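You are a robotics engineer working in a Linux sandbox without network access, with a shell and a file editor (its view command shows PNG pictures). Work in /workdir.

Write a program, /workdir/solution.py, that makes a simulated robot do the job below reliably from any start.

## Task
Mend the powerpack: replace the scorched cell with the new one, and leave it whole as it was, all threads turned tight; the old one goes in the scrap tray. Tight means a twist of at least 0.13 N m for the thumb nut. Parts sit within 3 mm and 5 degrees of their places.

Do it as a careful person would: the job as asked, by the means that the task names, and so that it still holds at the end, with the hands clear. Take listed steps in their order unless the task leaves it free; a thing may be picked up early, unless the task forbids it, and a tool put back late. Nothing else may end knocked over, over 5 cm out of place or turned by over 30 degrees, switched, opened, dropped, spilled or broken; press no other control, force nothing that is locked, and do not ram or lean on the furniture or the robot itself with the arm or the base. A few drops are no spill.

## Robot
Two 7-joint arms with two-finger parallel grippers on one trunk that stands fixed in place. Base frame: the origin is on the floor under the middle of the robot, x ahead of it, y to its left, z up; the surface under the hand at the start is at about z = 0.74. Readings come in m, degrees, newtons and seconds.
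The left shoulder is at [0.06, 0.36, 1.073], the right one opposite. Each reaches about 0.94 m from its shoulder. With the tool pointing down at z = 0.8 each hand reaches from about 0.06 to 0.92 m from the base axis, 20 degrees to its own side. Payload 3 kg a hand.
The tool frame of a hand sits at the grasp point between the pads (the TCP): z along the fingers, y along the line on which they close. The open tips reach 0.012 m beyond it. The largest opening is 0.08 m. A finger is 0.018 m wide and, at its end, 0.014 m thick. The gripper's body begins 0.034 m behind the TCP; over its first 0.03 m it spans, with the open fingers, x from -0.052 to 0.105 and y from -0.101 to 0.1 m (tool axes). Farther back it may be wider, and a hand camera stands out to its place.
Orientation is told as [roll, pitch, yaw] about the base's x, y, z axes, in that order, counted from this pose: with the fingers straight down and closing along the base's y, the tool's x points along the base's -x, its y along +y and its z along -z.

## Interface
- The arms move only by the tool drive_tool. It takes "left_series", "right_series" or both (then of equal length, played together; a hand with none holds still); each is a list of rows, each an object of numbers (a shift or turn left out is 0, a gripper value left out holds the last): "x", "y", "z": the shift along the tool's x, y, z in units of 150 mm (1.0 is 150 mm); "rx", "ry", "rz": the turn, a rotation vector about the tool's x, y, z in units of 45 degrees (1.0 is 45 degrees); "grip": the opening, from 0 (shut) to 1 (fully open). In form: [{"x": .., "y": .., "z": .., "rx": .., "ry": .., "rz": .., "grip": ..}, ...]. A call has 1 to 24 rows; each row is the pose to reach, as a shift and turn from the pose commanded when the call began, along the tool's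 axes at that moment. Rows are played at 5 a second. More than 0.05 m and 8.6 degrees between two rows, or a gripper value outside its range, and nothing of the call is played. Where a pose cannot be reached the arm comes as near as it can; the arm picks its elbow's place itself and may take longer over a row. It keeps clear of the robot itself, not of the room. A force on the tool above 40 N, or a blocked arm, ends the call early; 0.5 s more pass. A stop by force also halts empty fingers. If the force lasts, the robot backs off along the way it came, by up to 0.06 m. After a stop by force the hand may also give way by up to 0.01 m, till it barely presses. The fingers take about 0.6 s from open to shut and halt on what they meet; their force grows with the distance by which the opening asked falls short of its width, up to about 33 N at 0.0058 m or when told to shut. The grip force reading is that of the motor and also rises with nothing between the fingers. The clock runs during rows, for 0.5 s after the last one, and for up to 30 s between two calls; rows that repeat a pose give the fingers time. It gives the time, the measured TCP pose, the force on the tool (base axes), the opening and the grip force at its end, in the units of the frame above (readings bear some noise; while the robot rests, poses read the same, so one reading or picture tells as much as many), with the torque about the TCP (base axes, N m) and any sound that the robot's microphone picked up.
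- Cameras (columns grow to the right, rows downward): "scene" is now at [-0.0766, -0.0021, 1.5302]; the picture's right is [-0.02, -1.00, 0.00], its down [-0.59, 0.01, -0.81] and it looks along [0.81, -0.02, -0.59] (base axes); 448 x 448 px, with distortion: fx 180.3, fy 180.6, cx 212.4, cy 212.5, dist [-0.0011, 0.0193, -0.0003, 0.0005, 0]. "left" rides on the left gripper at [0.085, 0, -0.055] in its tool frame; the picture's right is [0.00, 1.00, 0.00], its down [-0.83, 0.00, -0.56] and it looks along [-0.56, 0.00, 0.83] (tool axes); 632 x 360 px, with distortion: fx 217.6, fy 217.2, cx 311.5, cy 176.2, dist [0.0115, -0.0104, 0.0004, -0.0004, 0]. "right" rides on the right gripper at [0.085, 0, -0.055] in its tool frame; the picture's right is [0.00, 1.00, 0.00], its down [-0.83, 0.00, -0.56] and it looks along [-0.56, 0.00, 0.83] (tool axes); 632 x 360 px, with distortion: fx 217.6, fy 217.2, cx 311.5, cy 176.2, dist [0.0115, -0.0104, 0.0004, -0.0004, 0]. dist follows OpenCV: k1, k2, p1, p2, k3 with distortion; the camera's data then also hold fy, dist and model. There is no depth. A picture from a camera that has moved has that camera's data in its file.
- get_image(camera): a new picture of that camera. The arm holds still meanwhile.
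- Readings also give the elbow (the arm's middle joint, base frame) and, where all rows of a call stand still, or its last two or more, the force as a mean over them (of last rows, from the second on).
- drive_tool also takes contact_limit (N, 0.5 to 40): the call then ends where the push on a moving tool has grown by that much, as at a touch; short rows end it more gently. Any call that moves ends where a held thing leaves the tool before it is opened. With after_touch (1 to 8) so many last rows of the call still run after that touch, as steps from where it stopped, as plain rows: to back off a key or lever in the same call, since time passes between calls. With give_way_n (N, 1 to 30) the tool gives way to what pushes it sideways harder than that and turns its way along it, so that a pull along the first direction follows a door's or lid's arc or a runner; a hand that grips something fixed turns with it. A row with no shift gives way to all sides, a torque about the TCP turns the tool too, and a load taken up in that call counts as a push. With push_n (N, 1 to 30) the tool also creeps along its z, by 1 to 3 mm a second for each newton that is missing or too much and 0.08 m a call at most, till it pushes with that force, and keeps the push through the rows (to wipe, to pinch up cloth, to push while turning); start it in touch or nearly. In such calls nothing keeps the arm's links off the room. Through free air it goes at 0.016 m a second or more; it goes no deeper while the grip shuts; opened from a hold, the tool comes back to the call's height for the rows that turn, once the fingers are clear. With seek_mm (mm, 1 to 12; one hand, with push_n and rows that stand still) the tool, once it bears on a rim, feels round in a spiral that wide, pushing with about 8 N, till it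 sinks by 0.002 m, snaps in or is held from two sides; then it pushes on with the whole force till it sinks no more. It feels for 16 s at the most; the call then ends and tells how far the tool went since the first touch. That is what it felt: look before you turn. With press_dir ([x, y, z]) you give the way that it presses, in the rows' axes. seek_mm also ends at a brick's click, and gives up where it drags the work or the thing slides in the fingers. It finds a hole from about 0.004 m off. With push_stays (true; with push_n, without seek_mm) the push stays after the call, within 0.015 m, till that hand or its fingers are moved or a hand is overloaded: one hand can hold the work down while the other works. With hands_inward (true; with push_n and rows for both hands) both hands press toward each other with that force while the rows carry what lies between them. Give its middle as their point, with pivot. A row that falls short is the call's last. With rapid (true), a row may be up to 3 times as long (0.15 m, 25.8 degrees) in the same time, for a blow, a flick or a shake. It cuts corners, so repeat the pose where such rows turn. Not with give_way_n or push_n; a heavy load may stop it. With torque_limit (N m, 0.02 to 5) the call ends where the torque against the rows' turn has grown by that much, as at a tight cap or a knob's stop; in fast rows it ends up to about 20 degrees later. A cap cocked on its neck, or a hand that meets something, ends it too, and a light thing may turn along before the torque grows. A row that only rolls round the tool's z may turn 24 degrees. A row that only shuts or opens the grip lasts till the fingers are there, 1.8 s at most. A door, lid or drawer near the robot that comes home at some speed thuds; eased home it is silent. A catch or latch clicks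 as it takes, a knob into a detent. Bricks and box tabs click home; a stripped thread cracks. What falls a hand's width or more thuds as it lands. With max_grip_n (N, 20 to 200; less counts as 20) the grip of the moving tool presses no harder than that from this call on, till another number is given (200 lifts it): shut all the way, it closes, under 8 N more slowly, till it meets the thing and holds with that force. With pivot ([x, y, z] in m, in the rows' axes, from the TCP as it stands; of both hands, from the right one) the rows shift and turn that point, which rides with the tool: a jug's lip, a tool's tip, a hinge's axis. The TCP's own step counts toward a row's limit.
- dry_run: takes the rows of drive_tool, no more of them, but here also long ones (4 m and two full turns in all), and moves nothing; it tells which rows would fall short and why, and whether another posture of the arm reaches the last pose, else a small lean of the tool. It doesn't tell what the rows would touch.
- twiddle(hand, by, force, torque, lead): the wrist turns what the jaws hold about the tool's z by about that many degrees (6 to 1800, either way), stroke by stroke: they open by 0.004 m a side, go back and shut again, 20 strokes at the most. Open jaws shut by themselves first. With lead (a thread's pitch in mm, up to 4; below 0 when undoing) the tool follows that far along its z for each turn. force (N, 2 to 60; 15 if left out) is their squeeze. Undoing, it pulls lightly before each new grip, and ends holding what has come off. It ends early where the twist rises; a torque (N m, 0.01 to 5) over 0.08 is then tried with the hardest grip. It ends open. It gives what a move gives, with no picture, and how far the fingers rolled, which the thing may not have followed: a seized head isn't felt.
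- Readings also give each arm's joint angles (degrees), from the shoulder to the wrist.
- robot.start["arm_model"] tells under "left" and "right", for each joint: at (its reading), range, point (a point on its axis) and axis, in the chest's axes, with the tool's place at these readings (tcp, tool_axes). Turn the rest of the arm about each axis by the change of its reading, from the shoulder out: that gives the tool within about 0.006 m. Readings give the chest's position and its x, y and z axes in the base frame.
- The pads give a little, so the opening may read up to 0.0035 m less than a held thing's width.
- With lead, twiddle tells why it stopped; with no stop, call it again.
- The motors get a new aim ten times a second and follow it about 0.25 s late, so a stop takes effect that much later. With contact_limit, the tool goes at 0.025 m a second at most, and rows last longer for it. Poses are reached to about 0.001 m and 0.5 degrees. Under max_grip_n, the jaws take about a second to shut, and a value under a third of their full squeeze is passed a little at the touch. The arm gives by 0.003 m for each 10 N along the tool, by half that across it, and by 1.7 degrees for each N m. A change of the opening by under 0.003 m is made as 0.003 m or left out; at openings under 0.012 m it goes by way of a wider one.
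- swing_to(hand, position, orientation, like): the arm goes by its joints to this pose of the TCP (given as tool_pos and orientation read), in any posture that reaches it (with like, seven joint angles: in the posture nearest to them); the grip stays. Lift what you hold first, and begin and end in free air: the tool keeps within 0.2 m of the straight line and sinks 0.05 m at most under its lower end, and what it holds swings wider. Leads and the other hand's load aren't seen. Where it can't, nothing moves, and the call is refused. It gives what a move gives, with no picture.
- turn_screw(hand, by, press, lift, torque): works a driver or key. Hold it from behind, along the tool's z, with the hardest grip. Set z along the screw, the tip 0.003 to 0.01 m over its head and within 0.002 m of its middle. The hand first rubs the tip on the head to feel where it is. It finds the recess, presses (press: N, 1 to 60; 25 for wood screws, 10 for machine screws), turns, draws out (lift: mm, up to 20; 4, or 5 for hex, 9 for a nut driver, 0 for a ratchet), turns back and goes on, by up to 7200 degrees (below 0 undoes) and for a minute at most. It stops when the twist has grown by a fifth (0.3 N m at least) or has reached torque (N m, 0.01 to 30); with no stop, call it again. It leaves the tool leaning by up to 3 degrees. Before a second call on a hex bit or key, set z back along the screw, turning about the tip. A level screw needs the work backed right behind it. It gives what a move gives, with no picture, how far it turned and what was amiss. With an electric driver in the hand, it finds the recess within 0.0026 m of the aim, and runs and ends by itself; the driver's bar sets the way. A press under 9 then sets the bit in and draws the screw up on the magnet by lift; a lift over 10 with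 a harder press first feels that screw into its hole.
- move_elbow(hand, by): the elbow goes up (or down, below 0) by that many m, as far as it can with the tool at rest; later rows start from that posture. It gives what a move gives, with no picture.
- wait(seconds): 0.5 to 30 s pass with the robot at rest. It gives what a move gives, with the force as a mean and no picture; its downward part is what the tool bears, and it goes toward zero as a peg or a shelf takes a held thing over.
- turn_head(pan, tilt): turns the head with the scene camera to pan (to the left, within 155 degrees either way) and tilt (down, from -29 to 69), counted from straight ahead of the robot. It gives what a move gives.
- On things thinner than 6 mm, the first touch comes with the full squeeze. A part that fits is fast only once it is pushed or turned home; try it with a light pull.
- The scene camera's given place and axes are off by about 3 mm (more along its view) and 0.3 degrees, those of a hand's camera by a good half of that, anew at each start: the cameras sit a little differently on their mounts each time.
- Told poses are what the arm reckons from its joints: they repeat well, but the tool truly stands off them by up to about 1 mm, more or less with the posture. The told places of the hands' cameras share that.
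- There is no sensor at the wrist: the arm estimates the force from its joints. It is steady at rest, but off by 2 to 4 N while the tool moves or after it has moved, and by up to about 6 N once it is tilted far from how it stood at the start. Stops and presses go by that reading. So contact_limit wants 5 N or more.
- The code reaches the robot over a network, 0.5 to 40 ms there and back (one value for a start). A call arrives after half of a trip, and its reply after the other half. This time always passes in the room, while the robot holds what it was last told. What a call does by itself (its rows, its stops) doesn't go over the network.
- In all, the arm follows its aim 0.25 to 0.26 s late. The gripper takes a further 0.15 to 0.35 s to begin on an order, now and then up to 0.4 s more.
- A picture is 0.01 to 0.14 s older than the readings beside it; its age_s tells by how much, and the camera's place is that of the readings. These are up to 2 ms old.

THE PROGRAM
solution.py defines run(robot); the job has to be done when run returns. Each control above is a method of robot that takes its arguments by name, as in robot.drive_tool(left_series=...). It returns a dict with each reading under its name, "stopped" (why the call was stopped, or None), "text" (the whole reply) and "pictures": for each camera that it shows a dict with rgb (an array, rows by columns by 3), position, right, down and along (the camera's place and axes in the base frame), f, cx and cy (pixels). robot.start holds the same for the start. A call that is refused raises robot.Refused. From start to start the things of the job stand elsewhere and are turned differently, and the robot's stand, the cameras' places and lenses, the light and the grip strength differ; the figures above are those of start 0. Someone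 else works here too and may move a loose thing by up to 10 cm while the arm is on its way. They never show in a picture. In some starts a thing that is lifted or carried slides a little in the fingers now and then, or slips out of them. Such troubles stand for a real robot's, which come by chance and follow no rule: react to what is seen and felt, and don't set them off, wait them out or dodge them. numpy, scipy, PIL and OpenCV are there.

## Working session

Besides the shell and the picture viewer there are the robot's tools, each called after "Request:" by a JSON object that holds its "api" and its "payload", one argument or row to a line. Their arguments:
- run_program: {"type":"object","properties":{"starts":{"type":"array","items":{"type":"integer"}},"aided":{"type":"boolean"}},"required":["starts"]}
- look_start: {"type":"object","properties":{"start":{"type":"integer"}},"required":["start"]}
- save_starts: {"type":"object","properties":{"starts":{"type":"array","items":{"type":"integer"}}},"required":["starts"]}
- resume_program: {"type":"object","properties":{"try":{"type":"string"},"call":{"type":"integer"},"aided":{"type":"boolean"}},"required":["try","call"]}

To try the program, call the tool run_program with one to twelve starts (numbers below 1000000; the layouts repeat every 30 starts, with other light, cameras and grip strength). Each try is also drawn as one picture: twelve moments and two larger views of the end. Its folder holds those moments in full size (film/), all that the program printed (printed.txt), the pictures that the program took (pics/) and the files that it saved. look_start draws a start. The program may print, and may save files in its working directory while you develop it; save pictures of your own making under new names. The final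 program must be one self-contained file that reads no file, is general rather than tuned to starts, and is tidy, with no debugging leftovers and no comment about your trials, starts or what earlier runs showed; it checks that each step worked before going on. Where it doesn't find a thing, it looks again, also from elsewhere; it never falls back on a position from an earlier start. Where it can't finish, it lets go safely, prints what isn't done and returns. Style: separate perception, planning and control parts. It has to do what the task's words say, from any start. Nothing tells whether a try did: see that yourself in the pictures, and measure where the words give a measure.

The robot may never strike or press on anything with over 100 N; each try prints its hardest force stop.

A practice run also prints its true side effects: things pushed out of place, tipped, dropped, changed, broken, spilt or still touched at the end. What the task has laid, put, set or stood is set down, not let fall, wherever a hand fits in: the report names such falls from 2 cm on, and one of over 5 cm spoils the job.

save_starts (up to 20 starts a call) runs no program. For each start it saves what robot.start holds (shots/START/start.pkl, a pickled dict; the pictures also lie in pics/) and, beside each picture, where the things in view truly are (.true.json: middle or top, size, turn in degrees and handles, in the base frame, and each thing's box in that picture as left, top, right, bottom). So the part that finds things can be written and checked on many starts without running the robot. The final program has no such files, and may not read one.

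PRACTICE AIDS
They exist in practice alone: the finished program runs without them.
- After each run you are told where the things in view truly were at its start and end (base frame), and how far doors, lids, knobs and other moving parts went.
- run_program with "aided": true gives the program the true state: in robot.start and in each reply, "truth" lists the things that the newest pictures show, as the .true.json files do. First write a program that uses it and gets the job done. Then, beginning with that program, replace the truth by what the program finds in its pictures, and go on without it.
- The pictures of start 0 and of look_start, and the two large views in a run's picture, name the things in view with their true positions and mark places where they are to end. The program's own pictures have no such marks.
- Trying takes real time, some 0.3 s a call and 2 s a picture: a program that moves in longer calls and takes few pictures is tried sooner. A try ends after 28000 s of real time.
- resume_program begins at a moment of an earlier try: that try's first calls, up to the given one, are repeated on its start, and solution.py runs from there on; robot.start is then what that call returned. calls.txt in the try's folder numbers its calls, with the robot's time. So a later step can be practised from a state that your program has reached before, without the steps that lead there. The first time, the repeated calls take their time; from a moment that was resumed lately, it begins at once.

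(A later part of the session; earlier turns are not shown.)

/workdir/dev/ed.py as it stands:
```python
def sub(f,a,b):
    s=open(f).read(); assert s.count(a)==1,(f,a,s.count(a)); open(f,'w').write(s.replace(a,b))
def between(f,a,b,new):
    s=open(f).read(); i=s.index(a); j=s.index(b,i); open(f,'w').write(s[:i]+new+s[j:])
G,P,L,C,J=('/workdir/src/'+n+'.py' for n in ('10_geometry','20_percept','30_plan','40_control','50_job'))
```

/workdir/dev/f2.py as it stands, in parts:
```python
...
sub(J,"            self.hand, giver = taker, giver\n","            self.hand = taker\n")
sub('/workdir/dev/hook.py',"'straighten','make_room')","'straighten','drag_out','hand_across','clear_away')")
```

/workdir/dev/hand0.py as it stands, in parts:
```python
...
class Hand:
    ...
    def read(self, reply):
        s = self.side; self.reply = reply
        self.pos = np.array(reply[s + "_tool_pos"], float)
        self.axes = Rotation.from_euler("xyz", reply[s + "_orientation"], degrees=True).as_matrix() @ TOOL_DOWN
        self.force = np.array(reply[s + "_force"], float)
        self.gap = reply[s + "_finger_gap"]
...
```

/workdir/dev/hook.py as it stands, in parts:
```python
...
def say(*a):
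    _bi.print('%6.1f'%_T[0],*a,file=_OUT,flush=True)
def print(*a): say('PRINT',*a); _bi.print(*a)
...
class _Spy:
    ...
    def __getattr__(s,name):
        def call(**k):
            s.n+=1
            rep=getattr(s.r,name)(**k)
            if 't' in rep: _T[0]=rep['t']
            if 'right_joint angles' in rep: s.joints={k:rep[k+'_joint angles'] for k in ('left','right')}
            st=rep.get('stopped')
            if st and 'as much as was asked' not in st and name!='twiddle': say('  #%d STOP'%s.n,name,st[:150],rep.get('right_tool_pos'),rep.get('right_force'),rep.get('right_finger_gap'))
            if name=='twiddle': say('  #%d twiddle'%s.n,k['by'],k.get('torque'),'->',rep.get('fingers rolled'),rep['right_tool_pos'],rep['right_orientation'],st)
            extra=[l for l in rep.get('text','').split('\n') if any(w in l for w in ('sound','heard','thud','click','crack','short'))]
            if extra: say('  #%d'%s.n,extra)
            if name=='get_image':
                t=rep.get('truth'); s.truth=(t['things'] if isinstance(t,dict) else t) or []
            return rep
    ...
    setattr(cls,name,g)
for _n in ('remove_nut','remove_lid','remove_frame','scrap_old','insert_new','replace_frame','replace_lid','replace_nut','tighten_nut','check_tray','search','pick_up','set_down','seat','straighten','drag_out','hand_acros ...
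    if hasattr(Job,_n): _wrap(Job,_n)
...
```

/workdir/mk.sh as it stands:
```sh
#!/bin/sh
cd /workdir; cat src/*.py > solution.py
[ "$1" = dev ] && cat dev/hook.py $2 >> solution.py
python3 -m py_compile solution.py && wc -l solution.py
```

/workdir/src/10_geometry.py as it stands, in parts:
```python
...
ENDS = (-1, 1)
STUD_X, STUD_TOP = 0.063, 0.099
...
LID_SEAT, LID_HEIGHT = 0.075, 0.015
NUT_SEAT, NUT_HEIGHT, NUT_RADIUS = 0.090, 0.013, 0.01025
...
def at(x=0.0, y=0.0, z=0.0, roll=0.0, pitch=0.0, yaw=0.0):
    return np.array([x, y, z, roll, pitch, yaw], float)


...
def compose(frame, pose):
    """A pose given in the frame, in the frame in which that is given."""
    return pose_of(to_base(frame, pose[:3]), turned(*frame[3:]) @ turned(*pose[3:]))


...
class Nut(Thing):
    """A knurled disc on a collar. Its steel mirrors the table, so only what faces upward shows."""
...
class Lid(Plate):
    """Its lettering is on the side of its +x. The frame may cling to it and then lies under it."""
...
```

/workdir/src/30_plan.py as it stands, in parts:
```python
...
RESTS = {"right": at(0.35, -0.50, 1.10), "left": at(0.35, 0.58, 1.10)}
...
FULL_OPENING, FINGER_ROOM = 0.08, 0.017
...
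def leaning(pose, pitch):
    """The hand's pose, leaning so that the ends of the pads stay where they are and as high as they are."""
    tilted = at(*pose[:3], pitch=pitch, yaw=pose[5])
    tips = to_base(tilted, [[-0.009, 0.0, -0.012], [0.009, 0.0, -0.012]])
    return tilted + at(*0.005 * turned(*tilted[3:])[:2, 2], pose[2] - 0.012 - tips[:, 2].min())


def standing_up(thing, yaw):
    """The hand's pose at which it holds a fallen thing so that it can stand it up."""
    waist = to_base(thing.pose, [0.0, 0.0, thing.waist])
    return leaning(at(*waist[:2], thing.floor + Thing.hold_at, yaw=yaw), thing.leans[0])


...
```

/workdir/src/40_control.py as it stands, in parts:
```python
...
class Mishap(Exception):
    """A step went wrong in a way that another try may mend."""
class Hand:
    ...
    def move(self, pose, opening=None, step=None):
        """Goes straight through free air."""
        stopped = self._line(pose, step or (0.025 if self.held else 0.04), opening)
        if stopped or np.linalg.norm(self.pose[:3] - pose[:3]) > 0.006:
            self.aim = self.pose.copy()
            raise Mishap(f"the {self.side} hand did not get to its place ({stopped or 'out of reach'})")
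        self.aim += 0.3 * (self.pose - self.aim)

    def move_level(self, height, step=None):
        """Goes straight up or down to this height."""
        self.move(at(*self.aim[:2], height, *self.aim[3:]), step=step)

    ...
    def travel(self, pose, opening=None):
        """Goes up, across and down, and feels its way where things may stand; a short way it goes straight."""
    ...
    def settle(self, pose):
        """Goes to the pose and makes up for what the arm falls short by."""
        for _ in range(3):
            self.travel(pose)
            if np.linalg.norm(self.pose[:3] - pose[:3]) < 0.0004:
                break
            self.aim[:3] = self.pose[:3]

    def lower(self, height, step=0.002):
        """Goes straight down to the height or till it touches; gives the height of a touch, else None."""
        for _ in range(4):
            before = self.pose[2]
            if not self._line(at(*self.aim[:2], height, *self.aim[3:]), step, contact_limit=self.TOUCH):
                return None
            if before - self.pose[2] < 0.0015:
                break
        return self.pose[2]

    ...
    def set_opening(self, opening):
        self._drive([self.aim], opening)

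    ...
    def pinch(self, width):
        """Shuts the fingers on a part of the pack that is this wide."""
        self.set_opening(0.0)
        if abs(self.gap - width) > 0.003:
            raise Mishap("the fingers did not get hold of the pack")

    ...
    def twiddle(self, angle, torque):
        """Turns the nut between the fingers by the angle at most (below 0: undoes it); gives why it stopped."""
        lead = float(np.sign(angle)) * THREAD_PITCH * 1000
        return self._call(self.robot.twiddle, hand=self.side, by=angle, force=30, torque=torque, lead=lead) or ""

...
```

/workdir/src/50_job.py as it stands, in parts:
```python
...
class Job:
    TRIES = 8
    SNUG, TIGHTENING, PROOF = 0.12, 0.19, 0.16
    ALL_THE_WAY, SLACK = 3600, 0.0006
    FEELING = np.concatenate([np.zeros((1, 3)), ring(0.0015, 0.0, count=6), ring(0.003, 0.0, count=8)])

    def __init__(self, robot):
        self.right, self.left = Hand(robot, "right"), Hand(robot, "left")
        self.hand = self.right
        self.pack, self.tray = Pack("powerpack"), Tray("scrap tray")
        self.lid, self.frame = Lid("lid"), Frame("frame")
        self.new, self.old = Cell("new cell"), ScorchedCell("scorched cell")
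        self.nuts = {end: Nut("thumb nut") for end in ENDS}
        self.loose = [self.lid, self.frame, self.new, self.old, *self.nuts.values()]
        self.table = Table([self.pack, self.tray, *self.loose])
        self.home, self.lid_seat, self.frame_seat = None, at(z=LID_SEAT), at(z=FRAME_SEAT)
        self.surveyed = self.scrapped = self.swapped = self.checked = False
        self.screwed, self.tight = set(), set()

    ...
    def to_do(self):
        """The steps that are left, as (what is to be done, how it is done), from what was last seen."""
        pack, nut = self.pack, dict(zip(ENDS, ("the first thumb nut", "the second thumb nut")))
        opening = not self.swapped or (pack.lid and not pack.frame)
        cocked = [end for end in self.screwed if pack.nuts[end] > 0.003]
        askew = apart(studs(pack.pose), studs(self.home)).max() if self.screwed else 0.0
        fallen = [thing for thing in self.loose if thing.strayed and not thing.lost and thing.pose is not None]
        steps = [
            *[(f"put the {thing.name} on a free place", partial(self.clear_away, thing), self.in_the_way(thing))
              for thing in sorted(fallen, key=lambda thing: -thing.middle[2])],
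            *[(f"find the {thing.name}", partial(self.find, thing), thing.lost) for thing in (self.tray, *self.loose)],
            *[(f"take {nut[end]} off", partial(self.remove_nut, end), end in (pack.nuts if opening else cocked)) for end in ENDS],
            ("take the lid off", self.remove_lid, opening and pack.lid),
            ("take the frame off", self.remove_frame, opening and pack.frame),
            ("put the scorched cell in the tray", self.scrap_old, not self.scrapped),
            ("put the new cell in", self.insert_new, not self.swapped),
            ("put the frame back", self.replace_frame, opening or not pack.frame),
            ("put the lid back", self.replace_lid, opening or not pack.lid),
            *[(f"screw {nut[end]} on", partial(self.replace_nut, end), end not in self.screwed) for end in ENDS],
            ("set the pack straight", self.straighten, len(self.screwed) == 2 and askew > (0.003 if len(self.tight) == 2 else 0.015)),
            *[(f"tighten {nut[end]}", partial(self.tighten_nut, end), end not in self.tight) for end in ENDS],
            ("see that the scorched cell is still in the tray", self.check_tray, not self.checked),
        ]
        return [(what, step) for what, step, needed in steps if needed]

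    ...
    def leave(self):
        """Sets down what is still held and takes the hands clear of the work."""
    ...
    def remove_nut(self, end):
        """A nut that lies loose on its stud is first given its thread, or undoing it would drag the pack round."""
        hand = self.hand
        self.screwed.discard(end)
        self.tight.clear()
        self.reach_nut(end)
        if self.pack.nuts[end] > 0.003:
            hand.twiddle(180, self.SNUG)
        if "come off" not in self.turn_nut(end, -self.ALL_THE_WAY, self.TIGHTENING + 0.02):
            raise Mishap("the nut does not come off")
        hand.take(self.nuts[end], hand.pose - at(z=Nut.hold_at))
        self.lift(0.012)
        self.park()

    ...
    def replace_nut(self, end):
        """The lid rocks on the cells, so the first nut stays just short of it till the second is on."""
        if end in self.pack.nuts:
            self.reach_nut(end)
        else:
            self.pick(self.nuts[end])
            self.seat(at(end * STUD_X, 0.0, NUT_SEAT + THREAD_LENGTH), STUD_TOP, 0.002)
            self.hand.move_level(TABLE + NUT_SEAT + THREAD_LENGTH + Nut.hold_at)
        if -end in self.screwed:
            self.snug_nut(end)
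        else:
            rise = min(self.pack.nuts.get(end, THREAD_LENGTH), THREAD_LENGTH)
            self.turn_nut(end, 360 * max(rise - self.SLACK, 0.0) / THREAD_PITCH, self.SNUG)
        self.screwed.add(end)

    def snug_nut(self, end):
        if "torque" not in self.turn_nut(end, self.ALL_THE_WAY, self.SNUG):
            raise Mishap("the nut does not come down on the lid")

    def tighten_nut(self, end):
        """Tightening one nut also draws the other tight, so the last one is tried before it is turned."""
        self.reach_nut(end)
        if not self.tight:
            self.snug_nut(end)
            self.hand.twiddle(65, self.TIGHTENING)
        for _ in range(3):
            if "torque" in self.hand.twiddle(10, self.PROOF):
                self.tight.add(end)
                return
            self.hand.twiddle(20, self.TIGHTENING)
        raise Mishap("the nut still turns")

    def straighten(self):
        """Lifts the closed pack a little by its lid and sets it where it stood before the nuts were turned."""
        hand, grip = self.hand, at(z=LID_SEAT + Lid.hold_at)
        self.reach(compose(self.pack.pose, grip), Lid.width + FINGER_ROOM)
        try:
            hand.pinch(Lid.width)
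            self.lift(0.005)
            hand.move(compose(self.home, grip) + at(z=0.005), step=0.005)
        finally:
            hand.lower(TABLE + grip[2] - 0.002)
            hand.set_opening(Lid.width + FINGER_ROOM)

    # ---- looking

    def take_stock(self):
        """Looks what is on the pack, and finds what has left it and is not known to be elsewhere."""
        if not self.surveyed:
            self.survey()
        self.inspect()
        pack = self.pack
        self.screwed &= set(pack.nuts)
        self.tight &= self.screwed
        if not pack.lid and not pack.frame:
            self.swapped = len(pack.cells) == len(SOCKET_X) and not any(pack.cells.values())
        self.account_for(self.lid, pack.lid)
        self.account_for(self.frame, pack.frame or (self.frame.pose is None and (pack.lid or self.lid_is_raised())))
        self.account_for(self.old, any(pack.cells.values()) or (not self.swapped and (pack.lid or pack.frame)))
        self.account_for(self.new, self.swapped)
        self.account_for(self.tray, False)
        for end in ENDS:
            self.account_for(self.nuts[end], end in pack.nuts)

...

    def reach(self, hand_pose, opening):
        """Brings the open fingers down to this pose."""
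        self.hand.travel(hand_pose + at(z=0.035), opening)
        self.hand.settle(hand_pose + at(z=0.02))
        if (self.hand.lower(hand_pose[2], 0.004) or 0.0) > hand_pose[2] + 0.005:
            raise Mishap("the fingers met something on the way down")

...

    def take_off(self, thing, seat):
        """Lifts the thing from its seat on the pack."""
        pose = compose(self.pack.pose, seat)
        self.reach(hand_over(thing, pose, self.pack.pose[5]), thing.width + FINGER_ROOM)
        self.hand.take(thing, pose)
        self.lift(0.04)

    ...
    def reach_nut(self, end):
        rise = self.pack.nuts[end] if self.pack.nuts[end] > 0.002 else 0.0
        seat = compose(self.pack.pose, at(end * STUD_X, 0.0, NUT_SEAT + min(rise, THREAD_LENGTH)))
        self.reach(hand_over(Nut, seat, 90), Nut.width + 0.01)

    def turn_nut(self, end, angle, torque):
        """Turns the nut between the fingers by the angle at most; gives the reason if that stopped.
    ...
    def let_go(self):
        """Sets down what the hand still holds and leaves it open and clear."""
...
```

```bash
cd /workdir && cat dev/x_twist.py dev/x_turn.py | head -90; grep -l -i "crack" runs/*/trace.txt runs/*/printed.txt 2>/dev/null | head; ls runs | sed 's/_.*//' | uniq -c | tr '\n' ' '; grep -h "twiddle -" runs/048_start4[6-9]/trace.txt | cut -c1-170 | head -14
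```

```text
def run(robot):
    spy=_Spy(robot); job=Job(spy); hand=job.hand
    job.take_stock()
    k=int(round(job.pack.pose[0]/0.05))%3   # 0.513->1, 0.563->2, 0.613->0
    end,push={1:(1,15),2:(-1,15),0:(1,10)}[k]; say('push',end,push)
    def truth():
        spy.get_image(camera='right'); t={}
        for x in spy.truth:
            if x['name'] in('contact lid',): t['lid']=x['yaw']
            if x['name']=='thumb nut' and apart(np.array(x['centre']),hand.pose)<0.02: t['nut']=x['yaw']
        return t
    def one(P,L):
        hand.set_opening(0.03); hand.move(at(*P[:2],0.846,yaw=102),0.03); hand.set_opening(0.0)
        r=spy.r.drive_tool(right_series=[{}]*4+[{'rz':1.5*i/45} for i in range(1,17)],push_n=push,torque_limit=L); hand._read(r); hand.aim=hand.pose.copy()
        say('turn',L,'F',r['right_force'][2],'dyaw %.1f'%(hand.pose[5]-102),'z %.1f'%(hand.pose[2]*1e3),(r['stopped'] or '')[:40],truth(),[l for l in r['text'].split('\n') if 'crack' in l])
        s=bool(r['stopped']); hand.move(hand.pose,step=0.003) if 0 else None
        if not s: r=spy.r.drive_tool(right_series=[{'z':-push*0.0003/0.15}]); hand._read(r); hand.aim=hand.pose.copy()
        return s
    def gauge(P):
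        out=[]
        for L in (0.13,0.16,0.19,0.22):
            hand.set_opening(0.03); hand.move(at(*P[:2],0.845,yaw=90),0.03)
            r=spy.r.twiddle(hand='right',by=6,force=30,torque=L,lead=0.8); hand._read(r); hand.aim=hand.pose.copy()
            out.append('%.2f:%s'%(L,'T' if r['stopped'] else '-'))
            if not r['stopped']: break
        say('turn gauge',*out,truth())
    job.reach_nut(end); P=hand.aim.copy()
    for L in (0.2,0.25,0.3,0.35,0.4,0.5,0.6):
        for _ in range(4):
            if one(P,L): break
        if L in (0.2,0.25): gauge(P)
        if abs(nearest_turn(truth().get('lid',-90)+90,0,180))>20: break

def _photos(job,nut,tag):
    for yaw,up in ((90,0.07),(0,0.07),(180,0.09),(45,0.12),(135,0.22)):
        job.look_from(at(*nut.middle[:2],TABLE+0.01+up,yaw=yaw))
        t=true_nut(job,nut)
    say('STATE',tag,'believed',_f(nut.pose),'true',t)
def true_nut(job,nut):
    c=[x for x in job.hand.robot.truth if x['name']=='thumb nut']; x=min(c,key=lambda x:apart(x['centre'],nut.middle)); return x['centre'],x['tilt'],x['yaw']
def _quarter(job,nut):
    hand=job.hand; side,hp=job.table.grip(nut,('right',),None); say('grip',_f(hp))
    job.reach(hp,opening_for(nut,relative(hp,nut.pose))); hand.take(nut,nut.pose); job.lift(0.012); hand.rise()
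    place=job.table.parking(hand,job.pack.pose-at(x=0.14),False); say('place',_f(place),'hand',_f(hand.placing(place))); job.set_down(place)
def run(robot):
    job=Job(_Spy(robot)); job.survey(); job.account_for(job.tray,False); job.account_for(job.new,False)
    for nut in job.nuts.values(): job.account_for(nut,False)
    for nut in job.nuts.values():
        p=nut.pose; nut.pose=at(p[0],p[1],TABLE+NUT_HEIGHT,0,-180,0)
        for k in range(4):
            _quarter(job,nut); _photos(job,nut,k)
            c=true_nut(job,nut)[0]; nut.pose[:2]+=np.array(c[:2])-nut.middle[:2]
            if tilt(nut.pose)<5: break
      1 002       1 004       1 005       1 006       1 007       1 008       1 009       1 010       1 011       1 012       1 013       1 014       1 015       1 016       1 017      12 018       1 019       2 020       2 021       4 022       4 023       1 024       8 025       4 026       1 027       1 028      12 029       3 030       3 031       2 032       3 033       3 034      12 035       1 036      12 037       1 038       1 039       1 040       1 041       1 042       6 043       1 044       1 045       1 046      12 047      12 048  130.0   #37 twiddle -1080.0 0.21 -> -890.0 [0.5128, -0.1095, 0.846] [-0.2, 0.2, -99.7] None
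 203.6   #38 twiddle -1080.0 0.21 -> -900.0 [0.5118, -0.1114, 0.8481] [0.1, -0.1, -99.4] None
 249.4   #41 twiddle -1080.0 0.21 -> -540.0 [0.5117, -0.1098, 0.8547] [0.2, 0.2, -99.9] it has come off its thread and is still held
 356.4   #67 twiddle -1080.0 0.21 -> -900.0 [0.5094, 0.0167, 0.8455] [0.4, 0.5, -89.8] None
 434.3   #70 twiddle -1080.0 0.21 -> -900.0 [0.5104, 0.0184, 0.8471] [0.0, 0.7, -89.3] None
 480.0   #73 twiddle -1080.0 0.21 -> -530.0 [0.5135, 0.0176, 0.8531] [0.1, 0.6, -98.9] it has come off its thread and is still held
 127.9   #35 twiddle -1080.0 0.21 -> -880.0 [0.5642, -0.1104, 0.8455] [0.5, -0.1, -109.5] None
 203.3   #38 twiddle -1080.0 0.21 -> -900.0 [0.5626, -0.1109, 0.8469] [0.2, -0.4, -109.3] None
 248.3   #41 twiddle -1080.0 0.21 -> -540.0 [0.5632, -0.1098, 0.8529] [-0.1, -0.2, -109.5] it has come off its thread and is still held
 352.2   #65 twiddle -1080.0 0.21 -> -890.0 [0.5597, 0.0162, 0.8455] [0.2, -0.2, -99.6] None
 427.1   #68 twiddle -1080.0 0.21 -> -900.0 [0.562, 0.0177, 0.8463] [0.1, -0.9, -99.6] None
 470.1   #69 twiddle -1080.0 0.21 -> -540.0 [0.5628, 0.0185, 0.8522] [0.4, -0.8, -99.6] it has come off its thread and is still held
 130.9   #35 twiddle -1080.0 0.21 -> -890.0 [0.514, -0.0099, 0.8448] [0.1, -0.2, -99.3] None
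 207.0   #38 twiddle -1080.0 0.21 -> -900.0 [0.5134, -0.0116, 0.8475] [0.0, 0.3, -98.9] None
```

```bash
cd /workdir && for r in runs/03[0-4]*; do if grep -q "turn gauge" $r/trace.txt 2>/dev/null; then echo "== $r"; grep -E "push|turn" $r/trace.txt | cut -c1-150 | head -22; fi; done | head -70; ls runs/048_start47/film; ls shots | head -3; python3 - <<'E'
import json
d=json.load(open('/workdir/runs/048_start47/log.json'))
print([t for t in d[-1]['truth'] if t['name'] in('powerpack base','thumb nut')][:2])
E
```

```text
== runs/034_start0
  45.4 push 1 10
  56.3 turn 0.2 F 11.5 dyaw -23.5 z 845.6  {'lid': -91.0, 'nut': -114.0} []
  65.6 turn 0.2 F 0.2 dyaw -2.6 z 843.2 stopped in row 7 (right hand): the torqu {'lid': -93.0, 'nut': -117.0} []
  69.8 turn gauge 0.13:- {'lid': -93.0, 'nut': -115.0}
  84.5 turn 0.25 F 10.9 dyaw -24.0 z 844.9  {'lid': -94.0, 'nut': -133.0} []
  96.8 turn 0.25 F 1.1 dyaw -19.4 z 843.3 stopped in row 18 (right hand): the torq {'lid': -95.0, 'nut': -140.0} []
 143.6 turn gauge 0.13:T 0.16:T 0.19:T 0.22:T {'lid': -99.0, 'nut': -141.0}
 158.8 turn 0.3 F 11.3 dyaw -23.1 z 843.5  {'lid': -102.0, 'nut': -145.0} []
 169.7 turn 0.3 F 0.0 dyaw -4.4 z 843.1 stopped in row 8 (right hand): the torqu {'lid': -102.0, 'nut': -148.0} []
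 175.5 turn 0.35 F -0.7 dyaw -1.4 z 845.9 stopped in row 7 (right hand): the torqu {'lid': -103.0, 'nut': -150.0} []
 180.4 turn 0.4 F 0.1 dyaw -3.3 z 845.8 stopped in row 8 (right hand): the torqu {'lid': -105.0, 'nut': -153.0} []
 186.0 turn 0.5 F 8.1 dyaw -23.4 z 844.7  {'lid': -112.0, 'nut': -164.0} []
 198.6 turn 0.5 F 9.1 dyaw -23.6 z 843.2  {'lid': -120.0, 'nut': -174.0} []
 208.9 turn 0.5 F 1.2 dyaw -16.5 z 842.4 stopped in row 16 (right hand): the held {'lid': -122.0, 'nut': -175.0} []
== runs/034_start11
  47.8 push -1 15
  58.8 turn 0.2 F 0.0 dyaw -12.3 z 845.9 stopped in row 13 (right hand): the torq {'lid': -90.0, 'nut': -102.0} []
  64.7 turn gauge 0.13:- {'lid': -90.0, 'nut': -108.0}
  73.6 turn 0.25 F 14.9 dyaw -23.8 z 844.9  {'lid': -90.0, 'nut': -130.0} []
  84.0 turn 0.25 F 14.2 dyaw -23.9 z 843.4  {'lid': -90.0, 'nut': -149.0} []
  94.5 turn 0.25 F 15.0 dyaw -23.7 z 842.8  {'lid': -90.0, 'nut': -173.0} []
 105.2 turn 0.25 F 1.4 dyaw -6.1 z 843.6 stopped in row 10 (right hand): the torq {'lid': -90.0, 'nut': -180.0} []
 110.2 turn gauge 0.13:- {'lid': -90.0, 'nut': -176.0}
 126.0 turn 0.3 F 15.1 dyaw -24.0 z 845.3  {'lid': -90.0, 'nut': 161.0} []
 138.0 turn 0.3 F 0.1 dyaw -2.2 z 843.4 stopped in row 7 (right hand): the torqu {'lid': -90.0, 'nut': 160.0} []
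 143.1 turn 0.35 F 1.5 dyaw -18.2 z 843.7 stopped in row 18 (right hand): the torq {'lid': -90.0, 'nut': 159.0} []
 153.0 turn 0.4 F 15.6 dyaw -23.7 z 843.3  {'lid': -90.0, 'nut': 155.0} []
 164.1 turn 0.4 F 0.4 dyaw -5.8 z 842.4 stopped in row 10 (right hand): the torq {'lid': -90.0, 'nut': 150.0} []
 170.6 turn 0.5 F 13.3 dyaw -23.4 z 843.7  {'lid': -90.0, 'nut': 136.0} []
 181.9 turn 0.5 F 15.3 dyaw -23.7 z 843.3  {'lid': -90.0, 'nut': 126.0} []
 193.0 turn 0.5 F 1.1 dyaw -23.1 z 843.2 stopped in row 20 (right hand): the torq {'lid': -90.0, 'nut': 124.0} []
 204.1 turn 0.6 F 14.1 dyaw -23.3 z 843.1  {'lid': -90.0, 'nut': 123.0} []
 213.4 turn 0.6 F 14.5 dyaw -24.0 z 842.9  {'lid': -90.0, 'nut': 120.0} []
 223.9 turn 0.6 F 14.8 dyaw -23.9 z 843.2  {'lid': -91.0, 'nut': 113.0} []
 235.4 turn 0.6 F 15.2 dyaw -23.6 z 842.4  {'lid': -107.0, 'nut': 96.0} []
== runs/034_start6
  49.3 push 1 15
  60.2 turn 0.2 F 11.1 dyaw -23.7 z 845.4  {'lid': -94.0, 'nut': -114.0} []
  70.7 turn 0.2 F 0.7 dyaw -3.9 z 842.9 stopped in row 8 (right hand): the torqu {'lid': -95.0, 'nut': -118.0} []
  75.5 turn gauge 0.13:- {'lid': -95.0, 'nut': -118.0}
  84.2 turn 0.25 F 15.3 dyaw -23.4 z 845.3  {'lid': -98.0, 'nut': -139.0} []
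  95.8 turn 0.25 F -1.1 dyaw -2.7 z 842.5 stopped in row 8 (right hand): the torqu {'lid': -99.0, 'nut': -141.0} []
 100.1 turn gauge 0.13:- {'lid': -100.0, 'nut': -141.0}
 115.2 turn 0.3 F -0.4 dyaw -17.4 z 843.2 stopped in row 17 (right hand): the torq {'lid': -101.0, 'nut': -143.0} []
 124.8 turn 0.35 F 14.8 dyaw -23.6 z 843.3  {'lid': -108.0, 'nut': -151.0} []
 135.0 turn 0.35 F -0.9 dyaw -14.9 z 843.3 stopped in row 16 (right hand): the torq {'lid': -113.0, 'nut': -162.0} []
00_0s.png
01_32s.png
02_54s.png
03_203s.png
04_282s.png
05_470s.png
06_589s.png
07_689s.png
08_806s.png
09_999s.png
10_1226s.png
11_1364s.png
0
1
10
[{'name': 'thumb nut', 'centre': [0.564, 0.018, 0.836], 'size': [0.021, 0.021, 0.013], 'yaw': -46.0, 'tilt': 0, 'foot_top_z': [0.83, 0.843]}, {'name': 'thumb nut', 'centre': [0.563, -0.108, 0.836], 'size': [0.021, 0.021, 0.013], 'yaw': 143.0, 'tilt': 0, 'foot_top_z': [0.83, 0.843]}]
```

```bash
cd /workdir && cp -r src old/src9 && cd dev && python3 - <<'E'
from ed import *
import re
# reach and lift belong to the hand
between(J,'''    def reach(self, hand_pose, opening):''','''    def take_off(''','')
s=open(J).read()
s=s.replace('self.reach(','self.hand.reach(').replace('self.lift(','self.hand.lift(')
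open(J,'w').write(s)
sub(C,'''    def lower(self, height''','''    def reach(self, pose, opening):
        """Brings the open fingers down to this pose."""
        self.travel(pose + at(z=0.035), opening)
        self.settle(pose + at(z=0.02))
        if (self.lower(pose[2], 0.004) or 0.0) > pose[2] + 0.005:
            raise Mishap("the fingers met something on the way down")

    def lift(self, height):
        self.move_level(self.aim[2] + height, 0.006)

    def lower(self, height''')
sub(L,'''def standing_up(''','''def at_stud(pack_pose, end):
    """The pose over this stud of the pack at which a hand has its camera away from the other stud."""
    return compose(pack_pose, at(end * STUD_X, yaw=90 * (1 + end)))


def standing_up(''')
between(J,'''    def snug_nut(self, end):''','''    def straighten(''','''    def snug_nut(self, end):
        self.reach_nut(end)
        self.run_down(end)

    def run_down(self, end):
        if "torque" not in self.turn_nut(end, self.ALL_THE_WAY, self.SNUG):
            raise Mishap("the nut does not come down on the lid")
        self.snug.add(end)

    def tighten_nut(self, end):
        """The hand on the nut's side turns it in short strokes till it twice withstands the twist.
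        The other hand leans out of its way and holds the pack, which would turn along."""
        turner, holder = (self.right, self.left)[::-end]
        grips = {turner: (compose(at_stud(self.pack.pose, end), at(z=NUT_SEAT + Nut.hold_at, yaw=self.STROKE / 2)), Nut.width + 0.01),
                 holder: (leaning(compose(at_stud(self.pack.pose, -end), at(-0.005, z=LID_SEAT + Lid.hold_at)), -25), Lid.width + FINGER_ROOM)}
        try:
            for hand in (self.right, self.left):
                hand.reach(*grips[hand])
            holder.pinch(Lid.width)
            start, stops = turner.aim.copy(), 0
            for _ in range(12):
                turner.move(start)
                stops = stops + 1 if "torque" in turner.twiddle(self.STROKE, self.TIGHT) else 0
                if stops == 2:
                    self.tight.add(end)
                    return
            raise Mishap("the nut still turns")
        finally:
            for hand in (turner, holder):
                hand.set_opening(grips[hand][1])
            self.left.travel(RESTS["left"])

''')
sub(J,'''            self.snug_nut(end)
        else:
            rise''','''            self.run_down(end)
        else:
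            rise''')
sub(J,'''    SNUG, TIGHTENING, PROOF = 0.12, 0.19, 0.16
    ALL_THE_WAY, SLACK = 3600, 0.0006
''','''    SNUG, TIGHT, UNDOING = 0.12, 0.19, 0.21
    ALL_THE_WAY, STROKE, SLACK = 3600, 20, 0.0006
''')
sub(J,'self.TIGHTENING + 0.02','self.UNDOING')
sub(J,'''        self.screwed, self.tight = set(), set()''','''        self.screwed, self.snug, self.tight = set(), set(), set()''')
sub(J,'''            ("set the pack straight", self.straighten, len(self.screwed) == 2 and askew > (0.003 if len(self.tight) == 2 else 0.015)),
''','''            *[(f"turn {nut[end]} down", partial(self.snug_nut, end), end not in self.snug) for end in ENDS],
            ("set the pack straight", self.straighten, askew > 0.003),
''')
sub(J,'''.max() if self.screwed else 0.0''','''.max() if self.snug else 0.0''')
sub(J,'''        self.screwed.discard(end)
        self.tight.clear()
''','''        self.screwed.discard(end)
        self.snug.clear()
''')
sub(J,'''        self.tight &= self.screwed
''','''        self.snug &= self.screwed
        self.tight &= self.snug
''')
sub('/workdir/dev/hook.py',"'tighten_nut',","'tighten_nut','snug_nut',")
sub('/workdir/dev/hook.py',"rep['right_tool_pos'],rep['right_orientation'],st)","rep[k['hand']+'_tool_pos'],rep[k['hand']+'_orientation'],st)")
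E
cat > x_hold.py <<'E'

def run(robot):
    spy=_Spy(robot); job=Job(spy)
    job.take_stock()
    def nuts(): say('NUTS',[(x['centre'],x['yaw']) for x in spy.truth if x['name'] in('thumb nut','contact lid')])
    nuts()
    for end in (-1,1,-1):
        try: job.tighten_nut(end)
        except Mishap as m: print(m)
        job.let_go(); job.take_stock(); nuts()
    job.leave()
E
cd .. && sed -n '/def remove_nut/,/def remove_lid/p' src/50_job.py && ./mk.sh dev dev/x_hold.py
```

```text
    def remove_nut(self, end):
        """A nut that lies loose on its stud is first given its thread, or undoing it would drag the pack round."""
        hand = self.hand
        self.screwed.discard(end)
        self.snug.clear()
        self.reach_nut(end)
        if self.pack.nuts[end] > 0.003:
            hand.twiddle(180, self.SNUG)
        if "come off" not in self.turn_nut(end, -self.ALL_THE_WAY, self.UNDOING):
            raise Mishap("the nut does not come off")
        hand.take(self.nuts[end], hand.pose - at(z=Nut.hold_at))
        self.hand.lift(0.012)
        self.park()

    def remove_lid(self):
1875 solution.py
```

Request:
{"api": "run_program", "payload": {
  "starts": [4,21],
  "aided": true
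}}

```text
start 4: the program ran to its end; ended at 385 s after 131 calls; force stops 0; side effects: none; picture: runs/049_start4/film.png
truly, at the start (base frame, m): cell frame middle [0.613, 0.005, 0.81], turned -90.0 degrees; contact lid middle [0.613, 0.005, 0.822], turned -90.0 degrees; battery cell middle [0.613, 0.039, 0.781], turned -90.0 degrees; battery cell middle [0.613, 0.016, 0.781], turned -90.0 degrees; new cell middle [0.448, 0.121, 0.773], turned 37.0 degrees; battery cell middle [0.613, -0.029, 0.781], turned -90.0 degrees; thumb nut middle [0.613, 0.068, 0.836], turned -90.0 degrees; thumb nut middle [0.613, -0.058, 0.836], turned -90.0 degrees; scorched cell middle [0.613, -0.006, 0.781], turned -90.0 degrees; scrap tray top [0.614, -0.144, 0.744], turned -107.0 degrees; swab tube middle [0.52, -0.244, 0.785], turned -90.0 degrees; red lens brush middle [0.43, -0.262, 0.788], turned -90.0 degrees; lens fluid bottle middle [0.53, -0.297, 0.774], turned -90.0 degrees; air blower middle [0.435, -0.327, 0.798], turned -90.0 degrees; scrap tray middle [0.614, -0.144, 0.752], turned -107.0 degrees; orange keycap middle [0.644, 0.242, 0.745], turned -90.0 degrees
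truly, at the end (base frame, m): cell frame middle [0.613, 0.005, 0.81], turned -91.0 degrees; contact lid middle [0.613, 0.005, 0.822], turned -91.0 degrees; battery cell middle [0.613, 0.039, 0.781], turned -91.0 degrees; battery cell middle [0.613, 0.016, 0.781], turned -91.0 degrees; new cell middle [0.448, 0.121, 0.773], turned 37.0 degrees; battery cell middle [0.612, -0.029, 0.781], turned -91.0 degrees; thumb nut middle [0.614, 0.068, 0.836], turned -109.0 degrees; thumb nut middle [0.612, -0.058, 0.836], turned 178.0 degrees; scorched cell middle [0.613, -0.006, 0.781], turned -91.0 degrees; scrap tray top [0.614, -0.144, 0.744], turned -107.0 degrees; screen spray middle [0.44, -0.394, 0.795], turned -90.0 degrees; air blower middle [0.435, -0.327, 0.798], turned -90.0 degrees; putty pot middle [0.525, -0.367, 0.769], turned -90.0 degrees; red lens brush middle [0.43, -0.262, 0.788], turned -90.0 degrees; lens fluid bottle middle [0.53, -0.297, 0.774], turned -90.0 degrees; swab tube middle [0.52, -0.244, 0.785], turned -90.0 degrees
the nut still turns

start 21: the program ran to its end; ended at 299 s after 112 calls; force stops 0; side effects: none; picture: runs/049_start21/film.png
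truly, at the start (base frame, m): contact lid middle [0.513, 0.105, 0.822], turned -90.0 degrees; new cell middle [0.6, 0.086, 0.773], turned 167.0 degrees; thumb nut middle [0.513, 0.168, 0.836], turned -90.0 degrees; thumb nut middle [0.513, 0.042, 0.836], turned -90.0 degrees; scrap tray top [0.535, -0.045, 0.744], turned -90.0 degrees; grey keycap middle [0.543, 0.39, 0.745], turned -90.0 degrees; orange keycap middle [0.543, 0.342, 0.745], turned -90.0 degrees; orange keycap middle [0.596, 0.39, 0.745], turned -97.0 degrees; grey keycap middle [0.596, 0.342, 0.745], turned -97.0 degrees; teal keycap middle [0.543, 0.438, 0.745], turned -83.0 degrees; teal keycap middle [0.596, 0.438, 0.745], turned -83.0 degrees; swab tube middle [0.42, -0.144, 0.785], turned -90.0 degrees; cell stand middle [0.513, 0.255, 0.751], turned -90.0 degrees; black knob middle [0.675, 0.405, 0.748], turned -90.0 degrees; lens fluid bottle middle [0.43, -0.197, 0.774], turned -90.0 degrees; cleaning caddy middle [0.433, -0.222, 0.752], turned -90.0 degrees
truly, at the end (base frame, m): cell frame middle [0.514, 0.105, 0.81], turned -90.0 degrees; contact lid middle [0.514, 0.105, 0.822], turned -90.0 degrees; battery cell middle [0.514, 0.139, 0.781], turned -90.0 degrees; battery cell middle [0.514, 0.117, 0.781], turned -90.0 degrees; new cell middle [0.6, 0.086, 0.773], turned 167.0 degrees; battery cell middle [0.514, 0.071, 0.781], turned -90.0 degrees; thumb nut middle [0.513, 0.168, 0.836], turned -106.0 degrees; thumb nut middle [0.514, 0.042, 0.836], turned -169.0 degrees; scorched cell middle [0.514, 0.094, 0.781], turned -90.0 degrees; scrap tray top [0.535, -0.045, 0.744], turned -90.0 degrees; screen spray middle [0.34, -0.294, 0.795], turned -90.0 degrees; keypad base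 middle [0.545, 0.59, 0.755], turned -90.0 degrees; putty pot middle [0.425, -0.267, 0.769], turned -90.0 degrees; air blower middle [0.335, -0.227, 0.798], turned -90.0 degrees; teal keycap middle [0.543, 0.438, 0.745], turned -83.0 degrees; grey keycap middle [0.543, 0.39, 0.745], turned -90.0 degrees
```

```bash
cd /workdir; cat mk.sh; ls; ls runs | tail -8; wc -l src/*.py; cat runs/049_start4/trace.txt | head -150
```

```text
#!/bin/sh
cd /workdir; cat src/*.py > solution.py
[ "$1" = dev ] && cat dev/hook.py $2 >> solution.py
python3 -m py_compile solution.py && wc -l solution.py
__pycache__
brief.sh
dev
mk.sh
mont.py
old
pics
runs
shots
solution.py
src
start0
tab.py
v
048_start50
048_start51
048_start52
048_start54
048_start56
048_start57
049_start21
049_start4
   20 src/00_head.py
  413 src/10_geometry.py
  325 src/20_percept.py
  279 src/30_plan.py
  182 src/40_control.py
  581 src/50_job.py
 1800 total
  42.4   #14 pack [612.4 4.4 740.0 | 0.0 0.0 89.6] lid {-1: 0.2, 1: -1.9} true [0.613, 0.005, 0.79] yaw -90.0 tilt 0
  62.0   mount [0.9 1.3 -1.3 | -0.2 -0.2 0.2] seat [0.0 0.0 75.0 | 0.0 -0.0 0.0]
  65.1   #30 pack [612.9 5.0 740.0 | 0.0 0.0 89.9] lid {-1: 0.5, 1: -0.2} true [0.613, 0.005, 0.79] yaw -90.0 tilt 0
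  65.1 NUTS [([0.613, 0.005, 0.822], -90.0), ([0.613, 0.068, 0.836], -90.0), ([0.613, -0.058, 0.836], -90.0)]
  65.1 #30 tighten_nut -1
  93.3   #44 twiddle 20 0.19 -> 20.0 [0.6129, -0.0582, 0.8441] [-0.1, 0.1, 80.0] None
 100.1   #46 twiddle 20 0.19 -> 20.0 [0.6128, -0.0584, 0.8436] [-0.1, -0.3, 80.0] None
 106.8   #48 twiddle 20 0.19 -> 20.0 [0.6126, -0.0573, 0.8443] [0.2, 0.0, 79.4] None
 121.0   #50 twiddle 20 0.19 -> 2.0 [0.6126, -0.0584, 0.8442] [-0.1, 0.0, 82.1] the twist at the wrist rose to the torque asked for
 134.9   #52 twiddle 20 0.19 -> 2.0 [0.6129, -0.0578, 0.8441] [0.0, 0.0, 81.9] the twist at the wrist rose to the torque asked for
 147.6   #60 pack [613.0 5.4 740.0 | 0.0 0.0 89.5] lid {-1: 0.4, 1: -0.3} true [0.613, 0.005, 0.79] yaw -90.0 tilt 0
 147.6 NUTS [([0.613, 0.005, 0.822], -90.0), ([0.613, 0.068, 0.836], -90.0), ([0.613, -0.058, 0.836], -173.0)]
 147.6 #60 tighten_nut 1
 182.5   #73 twiddle 20 0.19 -> 20.0 [0.6132, 0.0676, 0.8437] [0.0, 0.1, -102.3] None
 196.0   #75 twiddle 20 0.19 -> 2.0 [0.6136, 0.0685, 0.844] [0.0, 0.1, -89.7] the twist at the wrist rose to the torque asked for
 209.5   #77 twiddle 20 0.19 -> 2.0 [0.6135, 0.0683, 0.8439] [0.0, 0.1, -94.4] the twist at the wrist rose to the torque asked for
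 222.6   #85 pack [612.9 4.8 740.0 | 0.0 0.0 89.3] lid {-1: 0.4, 1: -0.1} true [0.613, 0.005, 0.79] yaw -91.0 tilt 0
 222.6 NUTS [([0.613, 0.005, 0.822], -91.0), ([0.613, 0.068, 0.836], -109.0), ([0.612, -0.058, 0.836], -173.0)]
 222.6 #85 tighten_nut -1
 258.3   #99 twiddle 20 0.19 -> 1.0 [0.6121, -0.0587, 0.8437] [0.0, -0.3, 78.3] the twist at the wrist rose to the torque asked for
 265.6   #101 twiddle 20 0.19 -> 20.0 [0.6122, -0.058, 0.8438] [0.0, 0.0, 79.3] None
 273.0   #103 twiddle 20 0.19 -> 20.0 [0.612, -0.0582, 0.8444] [0.0, 0.0, 79.3] None
 280.3   #105 twiddle 20 0.19 -> 20.0 [0.612, -0.0582, 0.8437] [0.0, 0.0, 79.5] None
 287.7   #107 twiddle 20 0.19 -> 20.0 [0.6122, -0.058, 0.8439] [0.0, -0.1, 79.4] None
 302.5   #109 twiddle 20 0.19 -> 20.0 [0.6122, -0.058, 0.8441] [0.0, -0.1, 77.7] None
 317.0   #111 twiddle 20 0.19 -> 20.0 [0.612, -0.0582, 0.8438] [0.1, -0.1, 79.8] None
 330.4   #113 twiddle 20 0.19 -> 2.0 [0.6123, -0.0582, 0.8437] [0.0, -0.1, 95.2] the twist at the wrist rose to the torque asked for
 337.3   #115 twiddle 20 0.19 -> 20.0 [0.6122, -0.0583, 0.8437] [0.1, -0.2, 79.5] None
 344.6   #117 twiddle 20 0.19 -> 20.0 [0.6122, -0.0576, 0.8443] [0.0, 0.2, 79.0] None
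 352.0   #119 twiddle 20 0.19 -> 20.0 [0.6121, -0.0577, 0.8438] [0.0, -0.2, 79.4] None
 365.2   #121 twiddle 20 0.19 -> 0.0 [0.6123, -0.0589, 0.8438] [0.0, -0.1, 99.4] the twist at the wrist rose to the torque asked for
 372.9 PRINT the nut still turns
 378.5   #129 pack [612.8 4.9 740.0 | 0.0 0.0 89.0] lid {-1: 0.4, 1: -0.1} true [0.613, 0.005, 0.79] yaw -91.0 tilt 0
 378.5 NUTS [([0.613, 0.005, 0.822], -91.0), ([0.614, 0.068, 0.836], -109.0), ([0.612, -0.058, 0.836], 178.0)]
```

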